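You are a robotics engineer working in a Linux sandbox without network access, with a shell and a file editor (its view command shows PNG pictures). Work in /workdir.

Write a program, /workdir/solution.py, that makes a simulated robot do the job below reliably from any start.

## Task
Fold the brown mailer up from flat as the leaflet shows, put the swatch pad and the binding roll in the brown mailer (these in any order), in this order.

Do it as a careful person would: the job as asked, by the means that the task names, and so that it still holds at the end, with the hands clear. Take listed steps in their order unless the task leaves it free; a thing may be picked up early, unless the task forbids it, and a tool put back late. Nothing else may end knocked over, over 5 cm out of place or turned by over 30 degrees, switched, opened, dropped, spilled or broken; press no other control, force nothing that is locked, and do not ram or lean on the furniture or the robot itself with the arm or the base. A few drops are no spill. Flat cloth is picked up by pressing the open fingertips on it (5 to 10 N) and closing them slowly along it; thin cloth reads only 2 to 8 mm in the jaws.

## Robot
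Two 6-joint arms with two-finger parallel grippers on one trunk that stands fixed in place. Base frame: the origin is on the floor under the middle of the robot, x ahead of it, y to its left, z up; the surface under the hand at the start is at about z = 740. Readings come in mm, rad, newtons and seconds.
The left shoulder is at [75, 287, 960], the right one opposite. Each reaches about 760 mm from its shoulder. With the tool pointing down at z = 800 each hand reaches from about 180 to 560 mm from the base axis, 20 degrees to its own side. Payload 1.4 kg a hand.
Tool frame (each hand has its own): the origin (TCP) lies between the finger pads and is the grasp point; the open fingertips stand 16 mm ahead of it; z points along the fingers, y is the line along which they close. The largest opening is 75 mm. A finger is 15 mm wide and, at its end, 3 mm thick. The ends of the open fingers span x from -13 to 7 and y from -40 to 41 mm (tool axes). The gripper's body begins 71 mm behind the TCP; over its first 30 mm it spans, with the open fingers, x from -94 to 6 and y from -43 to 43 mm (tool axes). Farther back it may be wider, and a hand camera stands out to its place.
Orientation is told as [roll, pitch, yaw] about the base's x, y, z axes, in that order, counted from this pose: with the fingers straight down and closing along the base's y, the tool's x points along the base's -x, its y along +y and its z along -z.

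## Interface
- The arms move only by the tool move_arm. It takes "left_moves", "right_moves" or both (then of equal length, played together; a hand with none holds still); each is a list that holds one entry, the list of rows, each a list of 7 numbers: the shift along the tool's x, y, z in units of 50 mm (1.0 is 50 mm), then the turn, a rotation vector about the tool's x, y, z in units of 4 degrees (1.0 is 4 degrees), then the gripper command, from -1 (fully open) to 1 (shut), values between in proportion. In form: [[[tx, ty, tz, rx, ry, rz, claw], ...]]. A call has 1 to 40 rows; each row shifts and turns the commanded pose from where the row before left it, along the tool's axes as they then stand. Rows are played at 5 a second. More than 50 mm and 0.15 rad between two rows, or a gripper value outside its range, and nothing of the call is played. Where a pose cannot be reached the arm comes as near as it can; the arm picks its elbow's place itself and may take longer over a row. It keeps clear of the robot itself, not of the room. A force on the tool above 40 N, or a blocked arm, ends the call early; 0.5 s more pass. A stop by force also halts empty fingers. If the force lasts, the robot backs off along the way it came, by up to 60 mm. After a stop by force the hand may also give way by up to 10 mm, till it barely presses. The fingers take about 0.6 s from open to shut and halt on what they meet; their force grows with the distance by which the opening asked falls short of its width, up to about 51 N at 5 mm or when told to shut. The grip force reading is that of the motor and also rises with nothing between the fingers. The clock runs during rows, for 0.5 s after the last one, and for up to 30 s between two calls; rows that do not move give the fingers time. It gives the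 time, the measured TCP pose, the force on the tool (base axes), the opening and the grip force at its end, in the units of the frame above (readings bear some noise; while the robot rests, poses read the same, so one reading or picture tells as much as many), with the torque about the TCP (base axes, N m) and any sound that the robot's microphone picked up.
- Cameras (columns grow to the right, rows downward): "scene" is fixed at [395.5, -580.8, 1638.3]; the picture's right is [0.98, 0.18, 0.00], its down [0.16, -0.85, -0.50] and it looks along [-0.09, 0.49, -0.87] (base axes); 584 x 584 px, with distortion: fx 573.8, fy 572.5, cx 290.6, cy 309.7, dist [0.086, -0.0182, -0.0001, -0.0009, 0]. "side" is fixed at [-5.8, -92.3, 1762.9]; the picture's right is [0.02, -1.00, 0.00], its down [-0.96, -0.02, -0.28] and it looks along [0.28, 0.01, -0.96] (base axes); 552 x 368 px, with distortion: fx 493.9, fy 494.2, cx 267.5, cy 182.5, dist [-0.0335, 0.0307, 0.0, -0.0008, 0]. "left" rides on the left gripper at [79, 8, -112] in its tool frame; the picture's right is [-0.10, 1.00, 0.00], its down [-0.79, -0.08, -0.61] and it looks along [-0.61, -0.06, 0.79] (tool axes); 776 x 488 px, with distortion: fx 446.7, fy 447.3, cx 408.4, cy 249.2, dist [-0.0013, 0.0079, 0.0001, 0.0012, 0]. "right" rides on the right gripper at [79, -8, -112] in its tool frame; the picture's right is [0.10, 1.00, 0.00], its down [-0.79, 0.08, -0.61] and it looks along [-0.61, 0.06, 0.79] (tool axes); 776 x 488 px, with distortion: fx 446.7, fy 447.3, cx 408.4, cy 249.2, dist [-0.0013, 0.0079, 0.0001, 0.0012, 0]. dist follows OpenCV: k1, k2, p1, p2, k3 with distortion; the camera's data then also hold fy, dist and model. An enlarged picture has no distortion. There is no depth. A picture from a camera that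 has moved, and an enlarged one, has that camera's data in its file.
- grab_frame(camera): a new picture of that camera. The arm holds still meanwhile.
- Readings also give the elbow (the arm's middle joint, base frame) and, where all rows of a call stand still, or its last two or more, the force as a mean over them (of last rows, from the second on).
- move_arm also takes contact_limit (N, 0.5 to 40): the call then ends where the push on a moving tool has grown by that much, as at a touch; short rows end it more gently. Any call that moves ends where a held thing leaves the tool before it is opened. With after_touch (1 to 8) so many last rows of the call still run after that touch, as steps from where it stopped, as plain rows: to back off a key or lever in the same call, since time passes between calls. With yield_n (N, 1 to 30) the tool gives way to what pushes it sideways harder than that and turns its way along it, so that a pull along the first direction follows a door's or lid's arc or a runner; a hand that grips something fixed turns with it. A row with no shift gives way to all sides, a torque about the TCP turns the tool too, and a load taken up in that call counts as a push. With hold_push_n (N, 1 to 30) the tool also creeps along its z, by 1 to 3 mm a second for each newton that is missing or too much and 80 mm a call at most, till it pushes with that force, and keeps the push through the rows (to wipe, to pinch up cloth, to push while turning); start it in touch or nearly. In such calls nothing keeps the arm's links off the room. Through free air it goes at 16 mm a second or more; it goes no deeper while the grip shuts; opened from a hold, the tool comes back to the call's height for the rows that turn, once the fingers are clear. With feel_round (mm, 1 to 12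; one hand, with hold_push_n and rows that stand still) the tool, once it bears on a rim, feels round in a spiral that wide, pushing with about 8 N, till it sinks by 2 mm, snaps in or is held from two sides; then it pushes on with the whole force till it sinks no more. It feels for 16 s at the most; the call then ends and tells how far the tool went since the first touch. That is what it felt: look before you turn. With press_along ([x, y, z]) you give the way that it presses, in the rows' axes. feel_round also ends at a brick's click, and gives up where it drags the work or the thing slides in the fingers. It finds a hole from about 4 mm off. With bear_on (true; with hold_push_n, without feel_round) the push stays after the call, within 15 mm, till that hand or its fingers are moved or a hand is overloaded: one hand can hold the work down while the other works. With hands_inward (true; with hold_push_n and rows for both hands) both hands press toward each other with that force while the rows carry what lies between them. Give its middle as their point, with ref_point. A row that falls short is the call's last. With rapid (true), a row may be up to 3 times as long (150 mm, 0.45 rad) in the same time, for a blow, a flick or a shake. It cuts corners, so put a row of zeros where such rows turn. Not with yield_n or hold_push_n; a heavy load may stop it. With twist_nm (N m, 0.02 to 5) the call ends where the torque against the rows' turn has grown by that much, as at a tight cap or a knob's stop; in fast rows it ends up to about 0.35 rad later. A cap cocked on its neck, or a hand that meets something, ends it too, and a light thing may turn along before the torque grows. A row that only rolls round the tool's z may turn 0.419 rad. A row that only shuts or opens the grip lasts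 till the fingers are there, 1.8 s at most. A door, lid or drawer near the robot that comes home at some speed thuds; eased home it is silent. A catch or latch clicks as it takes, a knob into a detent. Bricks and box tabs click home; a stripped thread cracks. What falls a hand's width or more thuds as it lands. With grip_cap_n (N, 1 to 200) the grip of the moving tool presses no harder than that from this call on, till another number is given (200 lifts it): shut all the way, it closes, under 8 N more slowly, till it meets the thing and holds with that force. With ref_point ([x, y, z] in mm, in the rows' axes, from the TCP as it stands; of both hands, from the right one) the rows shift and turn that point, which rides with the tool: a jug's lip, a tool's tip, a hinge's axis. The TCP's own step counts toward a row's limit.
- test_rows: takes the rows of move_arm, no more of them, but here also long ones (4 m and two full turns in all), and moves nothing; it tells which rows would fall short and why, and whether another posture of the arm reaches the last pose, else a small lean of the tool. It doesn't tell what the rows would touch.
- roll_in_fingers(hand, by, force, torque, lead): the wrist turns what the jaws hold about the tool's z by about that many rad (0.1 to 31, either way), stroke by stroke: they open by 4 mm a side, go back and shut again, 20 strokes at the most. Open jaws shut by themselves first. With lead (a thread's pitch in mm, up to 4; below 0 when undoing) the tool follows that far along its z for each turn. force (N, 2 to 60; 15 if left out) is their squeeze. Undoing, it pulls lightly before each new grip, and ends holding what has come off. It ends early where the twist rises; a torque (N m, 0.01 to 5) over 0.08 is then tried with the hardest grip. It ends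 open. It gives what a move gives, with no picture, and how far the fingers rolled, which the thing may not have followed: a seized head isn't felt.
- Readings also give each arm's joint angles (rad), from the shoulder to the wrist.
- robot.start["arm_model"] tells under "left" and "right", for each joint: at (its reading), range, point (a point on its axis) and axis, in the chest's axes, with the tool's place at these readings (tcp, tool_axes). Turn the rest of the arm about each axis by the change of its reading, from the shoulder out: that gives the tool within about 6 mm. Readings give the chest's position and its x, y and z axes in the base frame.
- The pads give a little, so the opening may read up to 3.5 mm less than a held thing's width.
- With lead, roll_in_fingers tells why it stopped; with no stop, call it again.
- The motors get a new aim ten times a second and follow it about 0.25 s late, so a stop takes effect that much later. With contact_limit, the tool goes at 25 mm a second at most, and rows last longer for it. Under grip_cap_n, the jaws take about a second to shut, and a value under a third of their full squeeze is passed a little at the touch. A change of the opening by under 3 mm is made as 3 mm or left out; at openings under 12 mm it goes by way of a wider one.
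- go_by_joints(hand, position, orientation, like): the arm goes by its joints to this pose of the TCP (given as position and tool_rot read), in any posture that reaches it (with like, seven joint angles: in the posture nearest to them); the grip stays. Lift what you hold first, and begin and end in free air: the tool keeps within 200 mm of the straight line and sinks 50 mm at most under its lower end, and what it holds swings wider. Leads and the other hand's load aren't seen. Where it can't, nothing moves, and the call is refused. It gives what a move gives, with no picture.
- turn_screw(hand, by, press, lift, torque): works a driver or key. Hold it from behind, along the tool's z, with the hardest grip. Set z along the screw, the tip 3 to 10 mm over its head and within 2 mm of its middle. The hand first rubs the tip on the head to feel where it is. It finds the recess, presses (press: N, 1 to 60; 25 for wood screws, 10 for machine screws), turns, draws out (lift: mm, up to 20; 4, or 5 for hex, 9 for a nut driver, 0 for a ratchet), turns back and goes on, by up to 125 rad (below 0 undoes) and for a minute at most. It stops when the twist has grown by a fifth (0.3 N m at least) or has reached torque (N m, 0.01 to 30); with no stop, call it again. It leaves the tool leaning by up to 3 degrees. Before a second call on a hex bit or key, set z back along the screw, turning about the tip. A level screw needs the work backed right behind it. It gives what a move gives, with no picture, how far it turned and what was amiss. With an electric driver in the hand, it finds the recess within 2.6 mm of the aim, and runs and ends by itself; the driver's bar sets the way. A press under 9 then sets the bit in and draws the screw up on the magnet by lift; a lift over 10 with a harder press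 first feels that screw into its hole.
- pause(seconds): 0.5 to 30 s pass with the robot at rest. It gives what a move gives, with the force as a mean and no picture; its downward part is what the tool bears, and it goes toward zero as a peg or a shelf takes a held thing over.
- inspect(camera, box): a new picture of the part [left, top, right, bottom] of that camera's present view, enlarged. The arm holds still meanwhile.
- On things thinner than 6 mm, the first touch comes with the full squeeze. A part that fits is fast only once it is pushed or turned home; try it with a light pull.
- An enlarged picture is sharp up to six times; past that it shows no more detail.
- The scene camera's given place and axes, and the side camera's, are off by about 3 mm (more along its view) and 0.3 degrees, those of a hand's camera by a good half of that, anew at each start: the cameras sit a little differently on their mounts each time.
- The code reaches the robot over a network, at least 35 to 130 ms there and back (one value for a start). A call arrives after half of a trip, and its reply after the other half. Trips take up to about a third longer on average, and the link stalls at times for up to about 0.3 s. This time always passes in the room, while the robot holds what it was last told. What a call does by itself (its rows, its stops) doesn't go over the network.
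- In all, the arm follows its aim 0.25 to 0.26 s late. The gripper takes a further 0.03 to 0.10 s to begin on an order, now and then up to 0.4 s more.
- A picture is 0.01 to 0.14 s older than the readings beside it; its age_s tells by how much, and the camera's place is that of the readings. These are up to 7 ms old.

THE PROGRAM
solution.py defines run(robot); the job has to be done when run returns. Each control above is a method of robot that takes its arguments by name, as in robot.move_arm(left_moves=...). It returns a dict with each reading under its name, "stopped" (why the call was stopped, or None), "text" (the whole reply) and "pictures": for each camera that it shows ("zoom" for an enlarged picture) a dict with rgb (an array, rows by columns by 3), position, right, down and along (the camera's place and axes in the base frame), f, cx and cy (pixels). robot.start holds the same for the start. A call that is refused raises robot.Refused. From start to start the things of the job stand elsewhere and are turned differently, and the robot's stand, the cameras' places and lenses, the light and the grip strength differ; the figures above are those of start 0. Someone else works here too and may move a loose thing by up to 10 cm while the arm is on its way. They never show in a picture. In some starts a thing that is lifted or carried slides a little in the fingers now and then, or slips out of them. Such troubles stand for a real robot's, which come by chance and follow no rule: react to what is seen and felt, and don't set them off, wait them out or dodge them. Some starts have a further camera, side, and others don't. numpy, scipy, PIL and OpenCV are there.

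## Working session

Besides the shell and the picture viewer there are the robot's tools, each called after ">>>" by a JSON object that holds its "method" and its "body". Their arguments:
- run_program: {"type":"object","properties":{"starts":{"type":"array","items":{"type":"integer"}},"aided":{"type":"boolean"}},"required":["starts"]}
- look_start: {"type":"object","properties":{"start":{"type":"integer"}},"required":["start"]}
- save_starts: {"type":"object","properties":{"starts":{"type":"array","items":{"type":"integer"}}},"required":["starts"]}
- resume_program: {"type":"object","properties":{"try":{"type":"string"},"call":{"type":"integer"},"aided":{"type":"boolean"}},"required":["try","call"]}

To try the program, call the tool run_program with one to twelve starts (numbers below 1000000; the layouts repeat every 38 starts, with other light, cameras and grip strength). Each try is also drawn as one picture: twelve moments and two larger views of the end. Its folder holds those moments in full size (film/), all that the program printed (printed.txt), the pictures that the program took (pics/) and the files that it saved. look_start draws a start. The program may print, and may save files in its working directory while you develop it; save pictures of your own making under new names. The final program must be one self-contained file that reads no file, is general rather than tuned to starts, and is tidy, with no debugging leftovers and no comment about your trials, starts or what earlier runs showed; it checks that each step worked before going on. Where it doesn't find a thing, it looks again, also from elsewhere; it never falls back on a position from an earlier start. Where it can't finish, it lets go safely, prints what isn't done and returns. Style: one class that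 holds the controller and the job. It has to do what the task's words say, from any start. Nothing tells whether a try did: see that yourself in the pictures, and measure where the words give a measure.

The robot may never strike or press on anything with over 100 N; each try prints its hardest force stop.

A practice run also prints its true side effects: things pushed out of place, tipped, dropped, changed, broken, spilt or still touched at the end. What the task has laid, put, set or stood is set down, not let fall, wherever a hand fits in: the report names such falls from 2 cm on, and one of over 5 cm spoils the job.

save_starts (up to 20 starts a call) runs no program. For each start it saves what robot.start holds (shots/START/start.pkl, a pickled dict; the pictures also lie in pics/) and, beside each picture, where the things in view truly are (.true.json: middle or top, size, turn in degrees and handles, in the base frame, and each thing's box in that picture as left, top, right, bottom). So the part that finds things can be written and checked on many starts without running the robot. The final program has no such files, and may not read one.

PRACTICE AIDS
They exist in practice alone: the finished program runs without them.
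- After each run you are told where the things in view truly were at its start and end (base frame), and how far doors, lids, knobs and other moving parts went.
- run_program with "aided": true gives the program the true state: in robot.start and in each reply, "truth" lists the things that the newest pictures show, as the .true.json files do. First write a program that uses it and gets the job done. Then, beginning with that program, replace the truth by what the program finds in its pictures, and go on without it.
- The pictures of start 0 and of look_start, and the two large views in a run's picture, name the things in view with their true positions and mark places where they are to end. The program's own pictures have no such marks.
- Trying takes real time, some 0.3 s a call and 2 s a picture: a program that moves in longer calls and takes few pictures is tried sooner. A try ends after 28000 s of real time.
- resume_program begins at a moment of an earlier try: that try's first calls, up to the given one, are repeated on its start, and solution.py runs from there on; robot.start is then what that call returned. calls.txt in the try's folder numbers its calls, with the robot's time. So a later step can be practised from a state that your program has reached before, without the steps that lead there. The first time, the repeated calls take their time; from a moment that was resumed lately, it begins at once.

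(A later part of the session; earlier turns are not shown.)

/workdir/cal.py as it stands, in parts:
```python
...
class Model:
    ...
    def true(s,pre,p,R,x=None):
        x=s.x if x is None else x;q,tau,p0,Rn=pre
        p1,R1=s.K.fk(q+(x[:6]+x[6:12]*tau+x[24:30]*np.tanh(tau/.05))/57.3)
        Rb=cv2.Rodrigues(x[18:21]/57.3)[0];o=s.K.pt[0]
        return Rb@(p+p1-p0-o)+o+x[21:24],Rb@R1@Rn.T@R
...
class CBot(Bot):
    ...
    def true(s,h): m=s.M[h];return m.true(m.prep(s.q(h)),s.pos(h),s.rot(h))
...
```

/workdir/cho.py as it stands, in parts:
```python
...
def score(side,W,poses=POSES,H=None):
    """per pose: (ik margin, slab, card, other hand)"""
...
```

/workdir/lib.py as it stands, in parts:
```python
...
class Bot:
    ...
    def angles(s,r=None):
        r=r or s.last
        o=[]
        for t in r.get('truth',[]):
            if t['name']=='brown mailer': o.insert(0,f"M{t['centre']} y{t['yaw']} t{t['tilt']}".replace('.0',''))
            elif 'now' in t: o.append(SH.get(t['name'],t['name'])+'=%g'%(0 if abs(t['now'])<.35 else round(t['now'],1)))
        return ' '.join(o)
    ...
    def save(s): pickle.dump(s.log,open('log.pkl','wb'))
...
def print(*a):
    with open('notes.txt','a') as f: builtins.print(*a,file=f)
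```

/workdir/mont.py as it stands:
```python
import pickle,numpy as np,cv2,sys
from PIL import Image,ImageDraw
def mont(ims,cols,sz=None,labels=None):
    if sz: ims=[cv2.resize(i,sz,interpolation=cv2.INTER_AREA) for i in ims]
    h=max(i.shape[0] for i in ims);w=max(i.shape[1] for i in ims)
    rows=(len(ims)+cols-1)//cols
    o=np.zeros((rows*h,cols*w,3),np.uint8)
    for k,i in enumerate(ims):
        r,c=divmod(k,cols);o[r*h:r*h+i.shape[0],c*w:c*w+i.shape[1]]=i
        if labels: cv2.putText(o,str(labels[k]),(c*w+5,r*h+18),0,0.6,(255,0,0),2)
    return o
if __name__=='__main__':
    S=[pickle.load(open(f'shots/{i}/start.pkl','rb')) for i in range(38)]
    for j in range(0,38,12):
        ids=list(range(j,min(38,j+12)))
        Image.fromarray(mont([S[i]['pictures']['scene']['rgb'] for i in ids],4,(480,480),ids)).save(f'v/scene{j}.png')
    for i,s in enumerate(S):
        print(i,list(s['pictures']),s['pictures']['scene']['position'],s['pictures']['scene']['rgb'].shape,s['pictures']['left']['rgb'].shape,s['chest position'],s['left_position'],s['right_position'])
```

```bash
mkdir -p /workdir/src; cd /workdir/src; cat > a_head.py <<'E'
"""Folds the mailer up from its flat blank and packs the swatch pad and the binding roll.

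Lengths are in mm, forces in N and angles in degrees, except for joint angles. Moves are
written in the mailer's frame: u toward the lid, v toward the moving hand's own side, z up.
"""
from collections import namedtuple

import cv2
import numpy as np
from scipy.optimize import least_squares
from scipy.spatial.transform import Rotation

HANDS = ('left', 'right')
SIDE = {'left': 1, 'right': -1}
TABLE = 740.0
CARD = 2.8
JAWS = 75.0
UP = np.array([0.0, 0.0, 1.0])
TIP = (0, 0, 16)
FINGERS_DOWN = np.diag([-1.0, 1.0, -1.0])

# The arm: link lengths, joint ranges, joint stiffness (N m / rad) and the links' give (mm / N).
UPPER_ARM, FOREARM, FOREARM_KINK, WRIST = 264.0, 252.2, 0.2408, 74.0
WRIST_TO_TCP = np.array([43.8, 0.0, 166.4])
JOINT_MIN = np.array([-2.58, -1.53, 0.035, -1.535, -1.535, -2.059])
JOINT_MAX = np.array([2.58, 2.05, 3.05, 1.535, 1.535, 2.059])
STIFFNESS = np.array([300.0, 330.0, 400.0, 17.0, 15.0, 9.0])
GIVE = 0.12

# The likely size of each error of an arm: joint zeros, sag and play of the joints,
# turn and shift of the arm's foot, turn and shift of the hand's camera.
ARM_ERRORS = np.r_[[2.5] * 6, 1e-3, 0.05, 0.1, 0.5, 0.5, 0.1, [1e-3] * 3, 0.3, 0.2, 0.2,
                   [0.4] * 3, 6, 6, 5, [0.2] * 3, 1.5, 1.5, 2]

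# One waypoint: the tool point `ref` goes to `point`, and the tool pushes there with `push`.
Step = namedtuple('Step', 'point turn opening push ref speed rows',
                  defaults=(None, None, (0, 0, 0), TIP, 30, 1))
Panel = namedtuple('Panel', 'parent hinge axis corners')


class Trouble(Exception):
    """A step did not work."""


def vec(*values):
    return np.array(values, float)


def spin(vector):
    """The rotation matrix of a rotation vector in degrees."""
    return cv2.Rodrigues(np.radians(np.asarray(vector, float)))[0]


def spin_of(matrix):
    return Rotation.from_matrix(matrix).as_rotvec(degrees=True)


def tool(yaw, roll=0, lean=0):
    """Fingers down, then leaned toward the camera, rolled toward the +y finger and yawed."""
    return spin((0, 0, yaw)) @ spin((-roll, 0, 0)) @ spin((0, -lean, 0)) @ FINGERS_DOWN


def blend(x, table):
    """Interpolates the rows of a table whose first column is x."""
    table = np.array(table, float)
    return np.array([np.interp(x, table[:, 0], column) for column in table[:, 1:].T])


def inside(corners, points):
    """Which points lie in a convex polygon."""
    edges = np.roll(corners, -1, 0) - corners
    sides = (edges[:, 0] * (points[..., None, 1] - corners[:, 1])
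             - edges[:, 1] * (points[..., None, 0] - corners[:, 0]))
    return (sides >= 0).all(-1) | (sides <= 0).all(-1)


def mailer_panels():
    """The panels of the flat blank, each with the hinge that joins it to its parent."""
    def across(*half):
        return np.array(half + tuple((u, -v) for u, v in half[::-1]), float)

    panels = {
        'floor': Panel(None, None, None, across((-64, 103.3), (64, 103.3))),
        'front': Panel('floor', (-64, 0), (0, 1), across((-122, 101.4), (-64, 101.4))),
        'back': Panel('floor', (64, 0), (0, -1), across((64, 101.4), (122, 101.4))),
        'lid': Panel('back', (122, 0), (0, -1), across((122, 93), (247, 93))),
        'tuck': Panel('lid', (247, 0), (0, -1),
                      across((247, 88), (278, 88), (288, 85), (295.5, 77), (299, 65)))}
    ear = [(67, 100), (120, 100), (117.7, 135), (104, 161), (70, 161), (67, 157)]
    wing = [(126, 92), (129, 104), (138, 117), (155, 129.5), (178, 142), (223, 142), (240, 92)]
    for hand, s in SIDE.items():
        for name, parent, hinge, corners in (
                ('front ear', 'front', 100, [(-u, v) for u, v in ear]),
                ('back ear', 'back', 100, ear),
                ('wing', 'lid', 92, wing),
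                ('outer', 'floor', 103.3,
                 [(-65.4, 103.3), (65.4, 103.3), (65.4, 161.3), (-65.4, 161.3)]),
                ('top', f'{hand} outer', 161.3,
                 [(-65.4, 161.3), (65.4, 161.3), (62, 168), (-62, 168)]),
                ('inner', f'{hand} top', 168, [(-62, 168), (62, 168), (58.7, 225), (-58.7, 225)]),
                ('back tab', f'{hand} inner', 225,
                 [(22, 225), (47, 225), (45.5, 228), (23.5, 228)]),
                ('front tab', f'{hand} inner', 225,
                 [(-22, 225), (-47, 225), (-45.5, 228), (-23.5, 228)])):
            panels[f'{hand} {name}'] = Panel(parent, (0, s * hinge), (s, 0),
                                             np.array(corners) * (1.0, s))
    return panels


PANELS = mailer_panels()


def fold(angles):
    """Each panel's turn and shift from the flat blank, for the given crease angles."""
    frames = {'floor': (np.eye(3), np.zeros(3))}
    for name, panel in list(PANELS.items())[1:]:
        turn = spin(vec(*panel.axis, 0) * angles.get(name, 0))
        hinge = vec(*panel.hinge, CARD / 2)
        parent_turn, parent_shift = frames[panel.parent]
        frames[name] = parent_turn @ turn, parent_shift + parent_turn @ (hinge - turn @ hinge)
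    return frames


def touch(names, angles, spot, turn):
    """Where the tip is when the shut fingers bear on the panels' outside, over a flat spot."""
    back = np.arange(66.0)
    half = np.interp(back, (0, 10, 25, 45, 65), (2.5, 4, 7, 14, 22))
    finger = np.vstack([np.c_[x, y, -back] for x in (5.5 + 0 * back, -6 - back)
                        for y in (half, -half)])
    panel_turn, panel_shift = fold(angles)[names[0]]
    finger = finger @ turn.T @ panel_turn + (*spot, 0)
    over = np.any([inside(PANELS[name].corners, finger) for name in names], 0)
    return panel_turn @ (*spot, -finger[over, 2].max()) + panel_shift


E
cat > b_arm.py <<'E'
class MailerJob:
    """The controller of both arms and the job that they do."""

    def __init__(self, robot):
        self.robot = robot
        self.reading = robot.start
        self.errors = {hand: np.zeros(len(ARM_ERRORS)) for hand in HANDS}
        self.order, self.aim, self.push = {}, {}, {}
        self.opening = {hand: JAWS for hand in HANDS}
        self.pose = np.zeros(3)
        self.angles = {}
        self.clicks = 0
        for hand in HANDS:
            self.take_stock(hand)

    # ---- Kinematics

    @staticmethod
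    def shoulder(hand):
        return vec(60, 300 * SIDE[hand], 960)

    def forward(self, hand, q):
        """The TCP's place and turn, and a point on each joint's axis with that axis."""
        heading = spin((0, 0, np.degrees(q[0])))
        out, across = heading[:, 0], heading[:, 1]
        shoulder = self.shoulder(hand) + 20 * out
        elbow = shoulder + UPPER_ARM * (np.sin(q[1]) * out + np.cos(q[1]) * UP)
        bend = q[1] + q[2] - FOREARM_KINK
        wrist = elbow + FOREARM * (np.sin(bend) * out + np.cos(bend) * UP)
        pitched = heading @ spin((0, np.degrees(q[1:4].sum()) - 90, 0))
        flange = wrist + WRIST * pitched[:, 0]
        turn = (pitched @ spin((0, 0, np.degrees(q[4]))) @ spin((-np.degrees(q[5]), 0, 0))
                @ spin((0, 90, 0)))
        points = np.array([self.shoulder(hand), shoulder, elbow, wrist, flange, flange])
        axes = np.array([UP, across, across, across, pitched[:, 2], -turn[:, 2]])
        return flange + turn @ WRIST_TO_TCP, turn, points, axes

    def inverse(self, hand, place, turn):
        """The joint angles of a pose, and how far (mm) it lies inside the arm's reach."""
        flange = place - turn @ WRIST_TO_TCP - self.shoulder(hand)
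        heading = np.arctan2(flange[1], flange[0])
        out = vec(np.cos(heading), np.sin(heading), 0)
        across = vec(-out[1], out[0], 0)
        pitch = np.arctan2(-turn[2, 2], turn[:, 2] @ out)
        ahead = np.cos(pitch) * out - np.sin(pitch) * UP
        above = np.sin(pitch) * out + np.cos(pitch) * UP
        wrist = flange - WRIST * ahead - 20 * out
        span = np.linalg.norm(wrist)
        bend = np.arccos(np.clip((span ** 2 - UPPER_ARM ** 2 - FOREARM ** 2)
                                 / (2 * UPPER_ARM * FOREARM), -1, 1))
        lift = (np.arctan2(wrist @ out, wrist[2])
                - np.arctan2(FOREARM * np.sin(bend), UPPER_ARM + FOREARM * np.cos(bend)))
        elbow = bend + FOREARM_KINK
        q = vec(heading, lift, elbow, pitch - lift - elbow + np.pi / 2,
                np.arcsin(np.clip(turn[:, 2] @ across, -1, 1)),
                np.arctan2(-turn[:, 1] @ above, -turn[:, 0] @ above))
        room = 200 * np.minimum(q - JOINT_MIN, JOINT_MAX - q).min()
        return q, min(room, UPPER_ARM + FOREARM - span)

    def posture(self, hand, place, turn):
        """The joint angles of a pose, and the torque of the arm's weight on each joint."""
        q = self.inverse(hand, place, turn)[0]
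        _, _, points, axes = self.forward(hand, q)
        load = np.zeros(6)
        for centre, mass, joints in ((points[2], 1.0, 2), (points[3], 0.8, 3), (points[4], 0.4, 4),
                                     (place + turn @ (-44, 0, -120), 1.0, 6)):
            arm = centre - points[:joints]
            load[:joints] += 9.81e-3 * mass * (axes[:joints, 1] * arm[:, 0]
                                               - axes[:joints, 0] * arm[:, 1])
        return q, load

    def corrected(self, hand, posture, errors):
        """Where the tool truly is when the motors read this posture."""
        q, load = posture
        off = errors[:6] + errors[6:12] * load + errors[12:18] * np.tanh(load / 0.05)
        place, turn, _, _ = self.forward(hand, q + np.radians(off))
        foot, tilt = self.shoulder(hand), spin(errors[18:21])
        return foot + tilt @ (place - foot) + errors[21:24], tilt @ turn

    def order_for(self, hand, place, turn, push, lever):
        """The pose to order so that the soft arm truly gets there and pushes with that force."""
        order_place, order_turn = place + GIVE * push, turn
        for _ in range(3):
            posture = self.posture(hand, order_place, order_turn)
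            got_place, got_turn = self.corrected(hand, posture, self.errors[hand])
            order_place = order_place + place + GIVE * push - got_place
            order_turn = turn @ got_turn.T @ order_turn
        q, room = self.inverse(hand, order_place, order_turn)
        if room < 0:
            raise Trouble(f'the {hand} hand cannot reach {place.round()}')
        tcp, _, points, axes = self.forward(hand, q)
        torques = (np.cross(tcp + lever - points, push) * axes).sum(1) / 1000
        return self.forward(hand, np.clip(q + torques / STIFFNESS, JOINT_MIN, JOINT_MAX))[:2]

    # ---- Readings

    def read_pose(self, hand):
        turn = Rotation.from_euler('xyz', self.reading[f'{hand}_tool_rot']).as_matrix()
        return vec(*self.reading[f'{hand}_position']), turn @ FINGERS_DOWN

    def true_pose(self, hand):
        place, turn = self.corrected(hand, self.posture(hand, *self.read_pose(hand)),
                                     self.errors[hand])
        return place - GIVE * self.push[hand], turn

    def take_stock(self, hand):
        """Plans the hand's next move from where it stands now."""
        self.push[hand] = np.zeros(3)
        self.order[hand] = self.read_pose(hand)
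        self.aim[hand] = self.true_pose(hand)

    def frame(self, hand, pose=None):
        """The origin and axes of the mailer's frame, and the mirror for this hand's side."""
        x, y, yaw = self.pose if pose is None else pose
        mirror = np.diag([1.0, SIDE[hand], 1.0])
        return vec(x, y, TABLE), spin((0, 0, yaw)) @ mirror, mirror

    def tip(self, hand, ref=TIP):
        """Where a point of the tool is in the mailer's frame."""
        origin, axes, mirror = self.frame(hand)
        place, turn = self.true_pose(hand)
        return (place + turn @ mirror @ ref - origin) @ axes

    def width(self, hand):
        return self.reading[f'{hand}_grip_width']

    # ---- Moves

    def target(self, hand, step, pose=None):
        """The TCP's place and turn in the base frame at a step."""
        origin, axes, mirror = self.frame(hand, pose)
        turn = self.aim[hand][1] if step.turn is None else axes @ step.turn @ mirror
        return origin + axes @ step.point - turn @ mirror @ step.ref, turn

    def room(self, hand, steps, pose=None):
        """How far (mm) the worst of these steps lies inside the arm's reach."""
        return min(self.inverse(hand, *self.target(hand, step, pose))[1] for step in steps)

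    def row(self, hand, place, turn, opening, push, lever):
        """The rows of move_arm that take the hand to this aim."""
        last_place, last_turn = self.order[hand]
        goal_place, goal_turn = self.order_for(hand, place, turn, push, lever)
        shift, swing = (goal_place - last_place) @ last_turn, spin_of(last_turn.T @ goal_turn)
        count = int(max(np.linalg.norm(shift) / 49, np.linalg.norm(swing) / 8.5)) + 1
        claw = float(np.clip(1 - 2 * opening / JAWS, -1, 1))
        self.order[hand], self.aim[hand] = (goal_place, goal_turn), (place, turn)
        self.opening[hand], self.push[hand] = opening, push
        return [[*(shift @ spin(swing * k / count) / count / 50), *(swing / count / 4), claw]
                for k in range(count)]

    def straight(self, hand, steps):
        """The rows that go through the steps on straight lines."""
        _, axes, mirror = self.frame(hand)
        rows = []
        for step in steps:
            ref = mirror @ step.ref
            (place, turn), opening, push = self.aim[hand], self.opening[hand], self.push[hand]
            goal_place, goal_turn = self.target(hand, step)
            start = place + turn @ ref
            shift, swing = goal_place + goal_turn @ ref - start, spin_of(turn.T @ goal_turn)
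            spread = 0 if step.opening is None else step.opening - opening
            extra = axes @ step.push - push
            count = int(np.ceil(max(step.rows, np.linalg.norm(shift) / step.speed,
                                    np.linalg.norm(swing) / 7, np.linalg.norm(extra) / 8)))
            for part in np.arange(1, count + 1) / count:
                now = turn @ spin(swing * part)
                rows += self.row(hand, start + shift * part - now @ ref, now,
                                 opening + spread * part, push + extra * part, now @ ref)
        return rows

    def play(self, rows, **options):
        """Plays each hand's rows; a hand with fewer of them waits for the other."""
        count = max(len(some) for some in rows.values())
        for first in range(0, count, 40):
            moves = {}
            for hand, some in rows.items():
                some = some + [[0] * 6 + some[-1][6:]] * (count - len(some))
                moves[f'{hand}_moves'] = [np.array(some[first:first + 40], float).tolist()]
            self.reading = self.robot.move_arm(**moves, **options)
            self.clicks += str(self.reading.get('heard', '')).count('click')
            short = [key for key in self.reading if 'out of reach' in key]
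            if self.reading['stopped'] or short:
                for hand in rows:
                    self.take_stock(hand)
                raise Trouble(f"a move ended early ({self.reading['stopped'] or short[0]})")

    def move(self, hand, *steps, **options):
        self.play({hand: self.straight(hand, steps)}, **options)

    def swing(self, hand, step):
        """The rows that turn the joints evenly to a step, through free air."""
        start = self.inverse(hand, *self.aim[hand])[0]
        goal = self.inverse(hand, *self.target(hand, step))[0]
        path = [self.forward(hand, q)[:2] for q in np.linspace(start, goal, 9)]
        length = sum(max(np.linalg.norm(b[0] - a[0]) / 42,
                         np.linalg.norm(spin_of(a[1].T @ b[1])) / 7.5)
                     for a, b in zip(path, path[1:]))
        opening = self.opening[hand] if step.opening is None else step.opening
        still = np.zeros(3)
        return [row for q in np.linspace(start, goal, int(length) + 2)[1:]
                for row in self.row(hand, *self.forward(hand, q)[:2], opening, still, still)]

    def travel(self, hand, *steps):
        self.play({hand: [row for step in steps for row in self.swing(hand, step)]})

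    def wait(self, seconds):
        self.reading = self.robot.pause(seconds=seconds)

E
cd ..; cat > t25.py <<'E'
exec(open('src/a_head.py').read()+open('src/b_arm.py').read())
import pickle,time
class Rb: start=pickle.load(open('shots/30/start.pkl','rb'))
j=MailerJob(Rb)
for h in HANDS:
    p,R=j.read_pose(h);q,m=j.inverse(h,p,R);print(q.round(3),Rb.start[h+'_joint angles'],m)
    p=vec(400,50*SIDE[h],800);R=tool(-40*SIDE[h],20,15);q,m=j.inverse(h,p,R);a=j.forward(h,q);print(a[0]-p,spin_of(a[1].T@R))
    for i in range(6):
        d=np.eye(6)[i]*1e-4;b=j.forward(h,q+d);print(np.abs((b[0]-a[0])/1e-4-np.cross(a[3][i],a[0]-a[2][i])).max().round(1),end=' ')
t=time.time();j.pose=vec(376,54,16);r=j.swing('left',Step((49,112,80),tool(-90)));print(len(r),time.time()-t)
E
python3 t25.py
```

```text
[-0.764  0.286  1.512  1.34  -0.004  0.762] [0.763, 0.286, 0.0, 1.511, 1.34, 1.566, 0.761] 39.047416363929166
[ 0.00000000e+00 -4.97379915e-14  2.27373675e-13] [ 3.74500699e-15  2.67588891e-14 -6.95551057e-15]
0.0 0.0 0.0 0.0 0.0 0.0 [ 0.287  0.243  1.663  1.231  0.004 -0.285] [0.286, 0.244, 0.0, 1.662, 1.232, 1.567, 0.284] 60.77722807518655
[0.00000000e+00 7.10542736e-14 0.00000000e+00] [-8.24308701e-15 -3.72523319e-15  8.22246694e-15]
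0.0 0.0 0.0 0.0 0.0 0.0 10 0.06780719757080078
```

```bash
cd /workdir/src; cat > a2_eye.py <<'E'
def card_edges():
    """Points along every panel's rim: the panel's number, the flat point, the outward normal."""
    found = []
    for number, panel in enumerate(PANELS.values()):
        for a, b in zip(panel.corners, np.roll(panel.corners, -1, 0)):
            length = np.linalg.norm(b - a)
            normal = vec(a[1] - b[1], b[0] - a[0]) / length
            normal *= np.sign(normal @ (a - panel.corners.mean(0)))
            for along in np.arange(3, length - 2, 5):
                found.append((number, *(a + (b - a) * along / length), CARD / 2, *normal, 0))
    found = np.array(found)
    return found[:, 0].astype(int), found[:, 1:4], found[:, 4:]


EDGE_PANEL, EDGE_POINT, EDGE_NORMAL = card_edges()


def placed(pose, angles):
    """All panels' turns and shifts in the base frame, for a mailer at x, y and yaw."""
    turns, shifts = (np.array(part) for part in zip(*fold(angles).values()))
    yaw = spin((0, 0, pose[2]))
    return yaw @ turns, shifts @ yaw.T + (pose[0], pose[1], TABLE)


def view_of(picture):
    """A picture with its camera, and with what in it has the colour of card or of the table."""
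    red, green, blue = cv2.split(cv2.GaussianBlur(picture['rgb'].astype(np.float32), (0, 0), 0.8))
    chroma = (red - blue) / (red + blue + 10)
    card = (chroma > 0.1) & (green > 0.62 * red) & (green < 0.92 * red)
    table = (chroma < -0.1) & (green > 0.62 * blue)
    return View(vec(*picture['position']),
                np.array([picture['right'], picture['down'], picture['along']], float),
                vec(picture['f'], picture.get('fy', picture['f'])),
                vec(picture['cx'], picture['cy']), picture.get('dist', np.zeros(5)),
                cv2.merge([red, green, blue]), card.astype(np.float32), table.astype(np.float32))


def project(view, points):
    """The pixels of points; those far outside the field of view get a pixel off the picture."""
    local = (points - view.position) @ view.axes.T
    flat = local[..., :2] / np.maximum(local[..., 2:], 1)
    x, y = flat[..., 0], flat[..., 1]
    k1, k2, p1, p2, k3 = view.dist
    r2 = np.minimum(x * x + y * y, 2)
    bulge = 1 + r2 * (k1 + r2 * (k2 + r2 * k3))
    bent = np.stack([x * bulge + 2 * p1 * x * y + p2 * (r2 + 2 * x * x),
                     y * bulge + 2 * p2 * x * y + p1 * (r2 + 2 * y * y)], -1)
    return np.where(r2[..., None] < 2, bent, flat) * view.focal + view.centre


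def sample(image, pixels):
    """The image's values at these pixels, 0 off the picture."""
    spots = np.clip(pixels, -9, 9999).astype(np.float32).reshape(-1, 2)
    padded = np.resize(spots, (len(spots) // 1000 + 1, 1000, 2))
    values = cv2.remap(image, padded, None, cv2.INTER_LINEAR)
    return values.reshape(-1, *image.shape[2:])[:len(spots)].reshape(*pixels.shape[:-1],
                                                                    *image.shape[2:])


def first_hit(eye, points, turns, shifts):
    """How far along the ray from the eye through each point (1 at the point) card is met."""
    nearest = np.full(len(points), np.inf)
    for panel, turn, shift in zip(PANELS.values(), turns, shifts):
        start, rays = (eye - shift) @ turn, (points - eye) @ turn
        far = (CARD / 2 - start[2]) / np.where(abs(rays[:, 2]) > 1e-9, rays[:, 2], 1e-9)
        met = (far > 0) & inside(panel.corners, start + far[:, None] * rays)
        nearest = np.where(met, np.minimum(nearest, far), nearest)
    return nearest


def outline(view, pose, angles):
    """The rim points that form the card's outline: their numbers, and their flat points."""
    turns, shifts = placed(pose, angles)
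    turn, shift = turns[EDGE_PANEL], shifts[EDGE_PANEL]
    eye = np.einsum('ni,nij->nj', view.position - shift, turn) - EDGE_POINT
    rim_shows = (eye * EDGE_NORMAL).sum(1) > 0
    flat = EDGE_POINT + np.outer(np.sign(eye[:, 2]) * np.where(rim_shows, -1, 1), UP * CARD / 2)
    clear = np.all([np.isinf(first_hit(view.position, np.einsum(
        'nij,nj->ni', turn, EDGE_POINT + out * EDGE_NORMAL) + shift, turns, shifts))
        for out in (1.5, 5)], 0)
    broadside = abs(eye[:, 2]) > 0.1 * np.linalg.norm(eye, axis=1)
    chosen = np.flatnonzero(clear & broadside)
    return chosen, flat[chosen]


def carried(pose, angles, chosen, flat):
    """Flat points of the chosen rim points' panels, in the base frame."""
    turns, shifts = placed(pose, angles)
    return np.einsum('nij,nj->ni', turns[EDGE_PANEL[chosen]], flat) + shifts[EDGE_PANEL[chosen]]


def find_edges(view, pose, angles, reach):
    """Seeks the step from card to table across the expected outline, `reach` pixels each way."""
    chosen, flat = outline(view, pose, angles)
    normals = EDGE_NORMAL[chosen]
    at, out, along = (project(view, carried(pose, angles, chosen, flat + step))
                      for step in (0, normals, np.cross(normals, UP)))
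    across = (along - at)[:, ::-1] * (1, -1)
    across *= (np.sign(((out - at) * across).sum(1))
               / (np.linalg.norm(across, axis=1) + 1e-9))[:, None]
    offsets = np.arange(-reach - 3, reach + 3.1, 0.5)
    line = at[:, None] + across[:, None] * offsets[:, None]
    warmth = sample(view.colour[..., 0] - view.colour[..., 2], line)
    drop = ((warmth[:, 4:-8] - warmth[:, 8:-4]) * sample(view.card, line[:, :-12])
            * sample(view.table, line[:, 12:]))
    best = np.clip(drop.argmax(1), 1, drop.shape[1] - 2)
    before, peak, after = (drop[np.arange(len(at)), best + k] for k in (-1, 0, 1))
    finer = np.clip((before - after) / (2 * (before - 2 * peak + after) - 1e-6), -1, 1)
    pixels = at + across * (offsets[6:-6][best] + finer / 2)[:, None]
    seen = peak > 12
    return Edges(chosen[seen], flat[seen], pixels[seen], across[seen])


def misfit(view, pose, angles, edges):
    """How many pixels each found edge lies from where this mailer would have it."""
    at = project(view, carried(pose, angles, edges.chosen, edges.flat))
    return ((at - edges.pixels) * edges.across).sum(1)


def nudged(view, change):
    """The view with its camera turned (degrees) and shifted (mm) a little."""
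    return view._replace(axes=spin(change[:3]) @ view.axes, position=view.position + change[3:])


def align(view, pose, angles, camera_doubt, pose_doubt, angle_doubt, reaches):
    """Fits camera, pose and crease angles to the edges in a view, each within its doubt."""
    names = list(angle_doubt)
    doubt = np.r_[np.repeat(camera_doubt, 3), np.repeat(pose_doubt, (2, 1)),
                  list(angle_doubt.values())]

    def unpack(x):
        x = x * doubt
        return (nudged(view, x[:6]), pose + x[6:9],
                {**angles, **{name: angles.get(name, 0) + d for name, d in zip(names, x[9:])}})

    x = np.zeros(len(doubt))
    for reach in reaches:
        edges = find_edges(*unpack(x), reach)
        for _ in range(3):
            off = misfit(*unpack(x), edges)
            slopes = np.array([misfit(*unpack(x + 0.01 * step), edges) - off
                               for step in np.eye(len(x))]) / 0.01
            weighted = slopes / (1 + (5 * off / reach) ** 2) / reach
            x = x - np.linalg.solve(weighted @ slopes.T + np.eye(len(x)), weighted @ off + x)
    good = abs(misfit(*unpack(x), edges)) < 1.5
    spread = doubt * np.sqrt(np.diag(np.linalg.inv(weighted @ slopes.T + np.eye(len(x)))))
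    return Fit(*unpack(x), Edges(*(part[good] for part in edges)), spread[6:9],
               dict(zip(names, spread[9:])))


def outline_scores(view, pose, angles, turns, shifts):
    """For rigid moves of the mailer, the share of its outline that parts card from table."""
    chosen, flat = (part[::3] for part in outline(view, pose, angles))
    pairs = np.array([carried(pose, angles, chosen, flat + out * EDGE_NORMAL[chosen])
                      for out in (-9, 9)])
    sign = cv2.GaussianBlur(view.card - view.table, (0, 0), 2)
    scores = []
    for first in range(0, len(turns), 2000):
        moved = (pairs @ turns[first:first + 2000, None].swapaxes(-1, -2)
                 + shifts[first:first + 2000, None, None])
        inner, outer = sample(sign, project(view, moved)).swapaxes(0, 1)
        scores.append((np.minimum(inner, -outer) + (inner - outer) / 4).mean(1) / 1.5)
    return np.concatenate(scores)


def lattice(*spans):
    """All combinations of values, each from minus to plus its span in the given steps."""
    axes = [np.arange(-(span // step), span // step + 1) * step for span, step in spans]
    return np.stack(np.meshgrid(*axes), -1).reshape(-1, len(spans)).astype(float)


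def seek_mailer(view, pose, angles, far, turned):
    """The best pose of the mailer within that far and that many degrees, with its score."""
    for moves in (lattice((far, 14), (far, 14), (turned, 5)), lattice((9, 3), (9, 3), (3, 1))):
        turns = Rotation.from_euler('z', moves[:, 2:], degrees=True).as_matrix()
        centre = vec(pose[0], pose[1], 0)
        scores = outline_scores(view, pose, angles, turns,
                                centre - turns @ centre + moves * (1, 1, 0))
        pose = pose + moves[scores.argmax()]
    return pose, scores.max()


def seek_camera(view, pose):
    """The view with its camera turned so that it best shows the flat blank at this pose."""
    for moves in (lattice((7.5, 1.5), (7.5, 1.5), (6, 3)), lattice((1, 0.5), (1, 0.5), (2, 1))):
        turns = view.axes.T @ Rotation.from_rotvec(moves, degrees=True).as_matrix() @ view.axes
        scores = outline_scores(view, pose, {}, turns, view.position - turns @ view.position)
        view = view._replace(axes=view.axes @ turns[scores.argmax()])
    return view


E
python3 - <<'E'
s=open('a_head.py').read()
s=s.replace("Panel = namedtuple('Panel', 'parent hinge axis corners')\n","""Panel = namedtuple('Panel', 'parent hinge axis corners')
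View = namedtuple('View', 'position axes focal centre dist colour card table')
Edges = namedtuple('Edges', 'chosen flat pixels across')
Fit = namedtuple('Fit', 'view pose angles edges pose_doubt angle_doubt')
""")
open('a_head.py','w').write(s)
E
cd ..; cat > t26.py <<'E'
exec(open('src/a_head.py').read()+open('src/a2_eye.py').read())
import pickle,time,sys
np.set_printoptions(precision=0,suppress=True,linewidth=200)
L=pickle.load(open('layouts.pkl','rb'))
for k in range(int(sys.argv[1]),38,2):
    s=pickle.load(open(f'shots/{k}/start.pkl','rb'));o=f'{k}: ';t=time.time()
    for c,p in s['pictures'].items():
        v=view_of(p);pose,sc=seek_mailer(v,vec(350,130,8),{},210,50);o+=f'{c} {sc:.2f} {pose-L[k]["M"]} | '
    print(o,round(time.time()-t))
E
(python3 t26.py 0 > o1.txt &); python3 t26.py 1 > o2.txt; sleep 5; cat o1.txt o2.txt | tr -s ' '
```

```text
0: scene 0.48 [-4. 9. 0.] | right 0.10 [33. 0. 0.] | left 0.48 [-9. 6. 1.] | side 0.39 [-1. 3. 0.] | 6
2: scene 0.40 [-12. 1. -1.] | right 0.02 [-242. -238. 82.] | left 0.49 [ 2. 12. 1.] | side 0.49 [ 2. 1. -1.] | 4
4: scene 0.45 [ 9. 19. 0.] | right 0.06 [-21. 2. 1.] | left 0.31 [15. -9. 2.] | side 0.71 [ 4. -1. 0.] | 5
6: scene 0.72 [ -2. -13. 0.] | right 0.01 [127. -55. 27.] | left 0.23 [-32. 4. 5.] | side 0.44 [-2. 1. 0.] | 5
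8: scene 0.56 [ 2. -2. -1.] | right 0.19 [-4. -2. -3.] | left 0.35 [-21. -16. -1.] | side 0.40 [4. 3. 0.] | 4
10: scene 0.50 [-4. -1. 0.] | right 0.17 [-6. -9. 1.] | left 0.31 [-7. -1. 2.] | side 0.12 [-1. -1. 0.] | 4
12: scene 0.65 [-4. 9. 0.] | right 0.04 [35. -3. -6.] | left 0.52 [-12. -2. -2.] | side 0.66 [2. 3. 1.] | 5
14: scene 0.29 [0. 6. 0.] | right 0.25 [ 6. 1. -3.] | left 0.39 [ 0. -5. -1.] | side 0.15 [6. 1. 0.] | 4
16: scene 0.46 [-3. 1. 0.] | right 0.02 [100. -13. -9.] | left 0.48 [ 0. 7. -2.] | side 0.25 [11. -1. 0.] | 4
18: scene 0.52 [8. 7. 0.] | right 0.34 [ 8. -9. -1.] | left 0.47 [-6. -4. -2.] | side 0.20 [ 5. -7. 0.] | 4
20: scene 0.50 [5. 7. 0.] | right 0.02 [ -56. -287. -65.] | left 0.29 [-20. 7. 0.] | side 0.42 [2. 2. 0.] | 4
22: scene 0.45 [-3. 5. 1.] | right 0.01 [27. 10. -2.] | left 0.27 [17. 30. 4.] | side 0.38 [ 5. -1. 1.] | 5
24: scene 0.37 [7. 9. 0.] | right 0.02 [158. -72. -6.] | left 0.53 [-1. 15. 0.] | side 0.53 [ 1. -2. 0.] | 5
26: scene 0.75 [3. 3. 0.] | right 0.02 [ 76. -61. -11.] | left 0.47 [3. 0. 1.] | side 0.47 [ 0. -3. 0.] | 5
28: scene 0.73 [-3. 2. 0.] | right 0.01 [-129. -53. -62.] | left 0.51 [-9. 0. -1.] | side 0.57 [0. 0. 0.] | 5
30: scene 0.75 [-9. 3. 0.] | right 0.21 [10. 3. 0.] | left 0.41 [ -9. -14. 2.] | side 0.51 [-1. -2. 0.] | 6
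32: scene 0.74 [-3. 8. 0.] | right 0.03 [ -5. -171. 49.] | left 0.46 [-17. 5. -2.] | side 0.61 [ 3. -1. 0.] | 5
34: scene 0.48 [-7. -3. 0.] | right 0.02 [-217. -298. -16.] | left 0.40 [-18. 5. -2.] | side 0.45 [-1. 2. 0.] | 5
36: scene 0.44 [-1. 13. 0.] | right 0.02 [-54. -49. -40.] | left 0.31 [27. 4. -3.] | side 0.48 [-4. -7. 0.] | 5
1: scene 0.62 [ 1. -2. 0.] | right 0.01 [ -89. -148. 17.] | left 0.47 [ 1. 17. 5.] | side 0.51 [-2. 9. 0.] | 5
3: scene 0.28 [11. 12. 0.] | right 0.08 [ 28. -13. -5.] | left 0.13 [17. 4. -3.] | side 0.38 [-3. -1. 0.] | 4
5: scene 0.61 [ -1. -14. 0.] | right 0.25 [21. -5. -2.] | left 0.44 [-10. 11. 2.] | side 0.52 [-4. -3. 1.] | 6
7: scene 0.49 [-8. -1. 1.] | right 0.02 [-148. -160. 10.] | left 0.36 [-25. 7. -2.] | side 0.57 [ 0. -9. 0.] | 4
9: scene 0.88 [1. 5. 0.] | right 0.24 [ 9. -9. -3.] | left 0.18 [ 20. -26. -1.] | side 0.44 [ 1. 2. -1.] | 5
11: scene 0.61 [-2. 0. 0.] | right 0.02 [ 152. -101. -26.] | left 0.38 [-16. -19. -1.] | side 0.60 [1. 6. 0.] | 5
13: scene 0.58 [5. 5. 0.] | right 0.21 [-20. -29. 3.] | left 0.26 [-17. 16. -3.] | side 0.52 [2. 5. 0.] | 5
15: scene 0.58 [-3. 5. 0.] | right 0.10 [61. 41. -4.] | left 0.52 [-6. -9. 8.] | side 0.54 [-1. 2. 0.] | 4
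17: scene 0.44 [-2. 3. 0.] | right 0.02 [222. -53. -34.] | left 0.39 [ 15. -11. 1.] | side 0.52 [1. 0. 0.] | 4
19: scene 0.49 [9. 5. 0.] | right 0.24 [ 51. -14. -5.] | left 0.57 [ 12. -20. 3.] | side 0.59 [-2. 0. 0.] | 4
21: scene 0.52 [-3. -9. 1.] | right 0.03 [-126. -135. -56.] | left 0.50 [ 6. 19. -2.] | side 0.03 [-5. 2. 0.] | 5
23: scene 0.76 [-5. 2. 0.] | right 0.02 [ 51. -79. -1.] | left 0.44 [ 12. -15. -1.] | side 0.49 [1. 5. 0.] | 5
25: scene 0.71 [ 2. -15. 0.] | right 0.16 [35. 16. -1.] | left 0.43 [16. -9. 2.] | side 0.68 [7. 2. 0.] | 5
27: scene 0.47 [ 1. -1. -1.] | right 0.14 [ 20. -21. -8.] | left 0.28 [20. 5. -2.] | side 0.18 [-8. -4. -1.] | 5
29: scene 0.58 [-5. 6. 0.] | right 0.22 [15. -3. -3.] | left 0.43 [-5. -8. -2.] | side 0.32 [4. 0. 0.] | 5
31: scene 0.71 [1. 3. 0.] | right 0.32 [18. -2. 4.] | left 0.05 [-30. 9. -3.] | side 0.56 [1. 1. 0.] | 5
33: scene 0.56 [ 3. 10. 0.] | right 0.01 [-118. -141. 8.] | left 0.24 [-11. -10. 5.] | side 0.26 [5. 5. 0.] | 6
35: scene 0.05 [ 0. -6. 0.] | right 0.03 [132. -23. 64.] | left 0.56 [-5. -3. 1.] | side 0.26 [-2. 3. 0.] | 5
37: scene 0.72 [-1. 2. 0.] | right 0.07 [-18. 2. -4.] | left 0.62 [ 5. -9. 2.] | side 0.50 [ 5. -4. 1.] | 5
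```

```bash
cd /workdir; python3 - <<'E'
import json,glob
for k in (0,36,11):
    names={}
    for f in glob.glob(f'shots/{k}/pics/*.true.json'):
        d=json.load(open(f));d=d if isinstance(d,list) else d.get('things',d)
        for t in d:
            if not t['name'].startswith('brown'): names[t['name']]={a:b for a,b in t.items() if a not in('name','box')}
    print(k,names)
from mont import *
ims=[np.array(Image.open(f'shots/{k}/pics/000_{c}.png').convert('RGB')) for k,c in((36,'scene'),(4,'scene'),(11,'scene'),(16,'scene'),(28,'scene'),(8,'scene'))]
Image.fromarray(mont(ims,3,(440,440))).save('v/a.png')
E
```

```text
0 {'swatch pad': {'centre': [365.0, -191.0, 752.0], 'size': [93.0, 53.0, 25.0], 'yaw': 107.0, 'tilt': 0, 'foot_top_z': [740.0, 765.0]}, 'binding roll': {'centre': [259.0, -192.0, 756.0], 'size': [54.0, 54.0, 32.0], 'yaw': -101.0, 'tilt': 0, 'foot_top_z': [740.0, 772.0]}, 'tray': {'centre': [289.0, -385.0, 767.0], 'size': [244.0, 272.0, 55.0], 'yaw': -90.0, 'tilt': 0, 'foot_top_z': [740.0, 795.0]}}
36 {'swatch pad': {'centre': [375.0, -80.0, 752.0], 'size': [93.0, 53.0, 25.0], 'yaw': -64.0, 'tilt': 0, 'foot_top_z': [740.0, 765.0]}, 'binding roll': {'centre': [256.0, -136.0, 756.0], 'size': [54.0, 54.0, 32.0], 'yaw': -138.0, 'tilt': 0, 'foot_top_z': [740.0, 772.0]}, 'tray': {'centre': [289.0, -385.0, 767.0], 'size': [244.0, 272.0, 55.0], 'yaw': -90.0, 'tilt': 0, 'foot_top_z': [740.0, 795.0]}, 'green tag': {'centre': [455.0, -570.0, 780.0], 'size': [50.0, 4.0, 70.0], 'yaw': -90.0, 'tilt': 0, 'foot_top_z': [745.0, 815.0]}}
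11 {'swatch pad': {'centre': [414.0, 10.0, 752.0], 'size': [93.0, 53.0, 25.0], 'yaw': 32.0, 'tilt': 0, 'foot_top_z': [740.0, 765.0]}, 'binding roll': {'centre': [278.0, -19.0, 756.0], 'size': [54.0, 54.0, 32.0], 'yaw': -172.0, 'tilt': 0, 'foot_top_z': [740.0, 772.0]}, 'tray': {'centre': [339.0, -235.0, 767.0], 'size': [244.0, 272.0, 55.0], 'yaw': -90.0, 'tilt': 0, 'foot_top_z': [740.0, 795.0]}, 'green tag': {'centre': [505.0, -420.0, 780.0], 'size': [50.0, 4.0, 70.0], 'yaw': -90.0, 'tilt': 0, 'foot_top_z': [745.0, 815.0]}, 'cloth': {'centre': [330.0, -579.0, 741.0], 'corners': [[195.0, -392.0, 741.0], [196.0, -752.0, 742.0], [456.0, -761.0, 741.0], [455.0, -401.0, 741.0]], 'top_z': 743.0, 'own_corners': [[195.0, -392.0, 741.0], [196.0, -752.0, 742.0], [456.0, -761.0, 741.0], [455.0, -401.0, 741.0]], 'lies_open': 1.0}, 'red tag': {'centre': [565.0, -420.0, 780.0], 'size': [50.0, 4.0, 70.0], 'yaw': -90.0, 'tilt': 0, 'foot_top_z': [745.0, 815.0]}}
```

View /workdir/v/a.png

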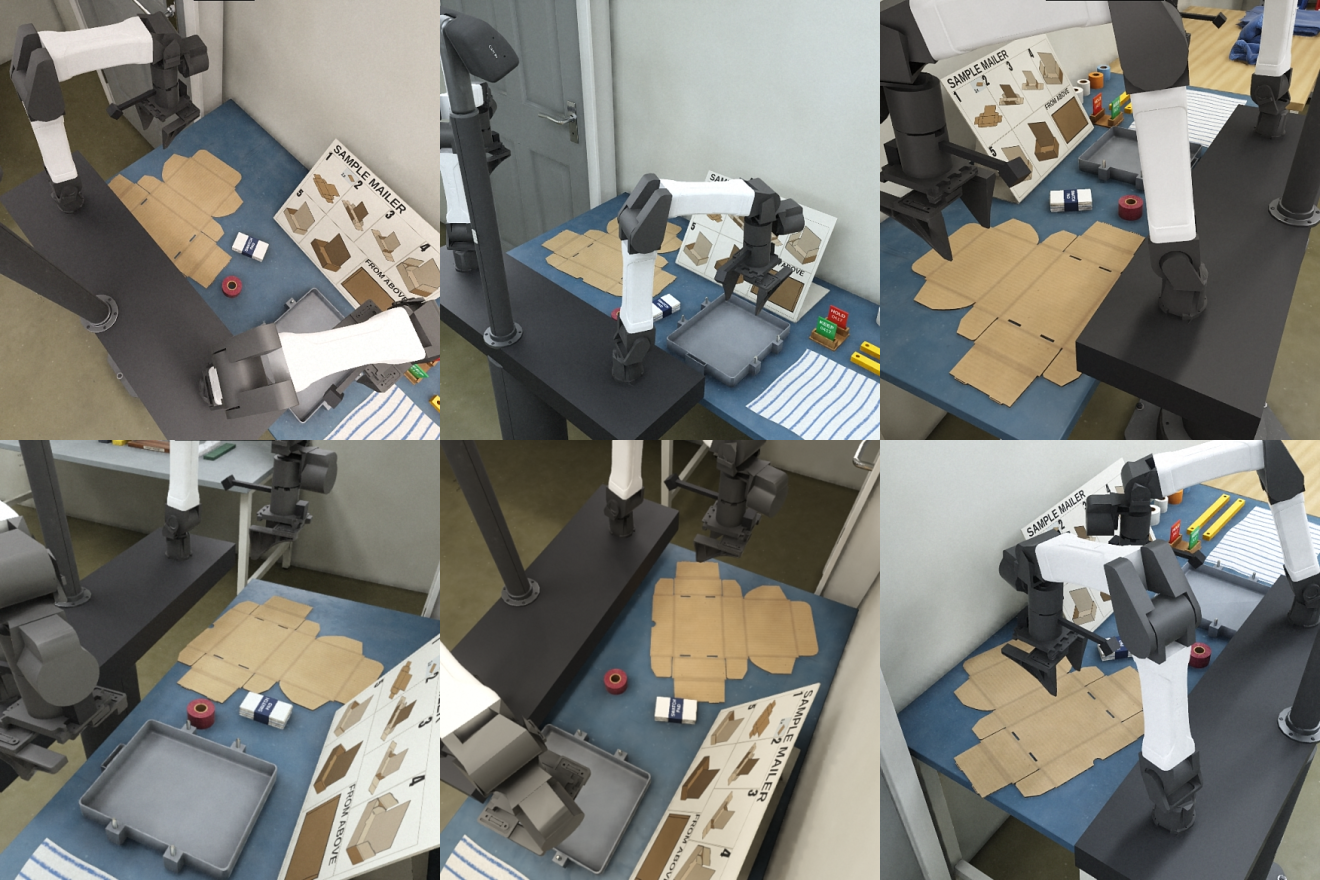

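```bash
cd /workdir; cat > t27.py <<'E'
exec(open('src/a_head.py').read()+open('src/a2_eye.py').read())
import pickle
from mont import *
np.set_printoptions(precision=0,suppress=True,linewidth=200)
L=pickle.load(open('layouts.pkl','rb'))
def ray(p,px):
    K=np.array([[p['f'],0,p['cx']],[0,p['fy'],p['cy']],[0,0,1]]);x=cv2.undistortPoints(np.array([[px]],float),K,np.array(p['dist']))[0,0]
    return np.r_[x,1]@np.array([p['right'],p['down'],p['along']])
s=584/440
for k,b,t in((36,(274,218),(335,140)),(4,(676-440,263),(707-440,171)),(11,(998-880,204),(935-880,80))):
    p=pickle.load(open(f'shots/{k}/start.pkl','rb'))['pictures']['scene'];o=p['position']
    d=ray(p,vec(*b)*s);B=o+d*(742-o[2])/d[2];d=ray(p,vec(*t)*s);T=o+d*(B[1]-o[1])/d[1];tr=L[k]['tray']
    print(k,B-[tr[0],tr[1],740],T-[tr[0],tr[1],740])
E
python3 t27.py
```

```text
36 [207. 340.   2.] [374. 340. 237.]
4 [188. 338.   2.] [326. 338. 268.]
11 [219. 322.   2.] [326. 322. 267.]
```

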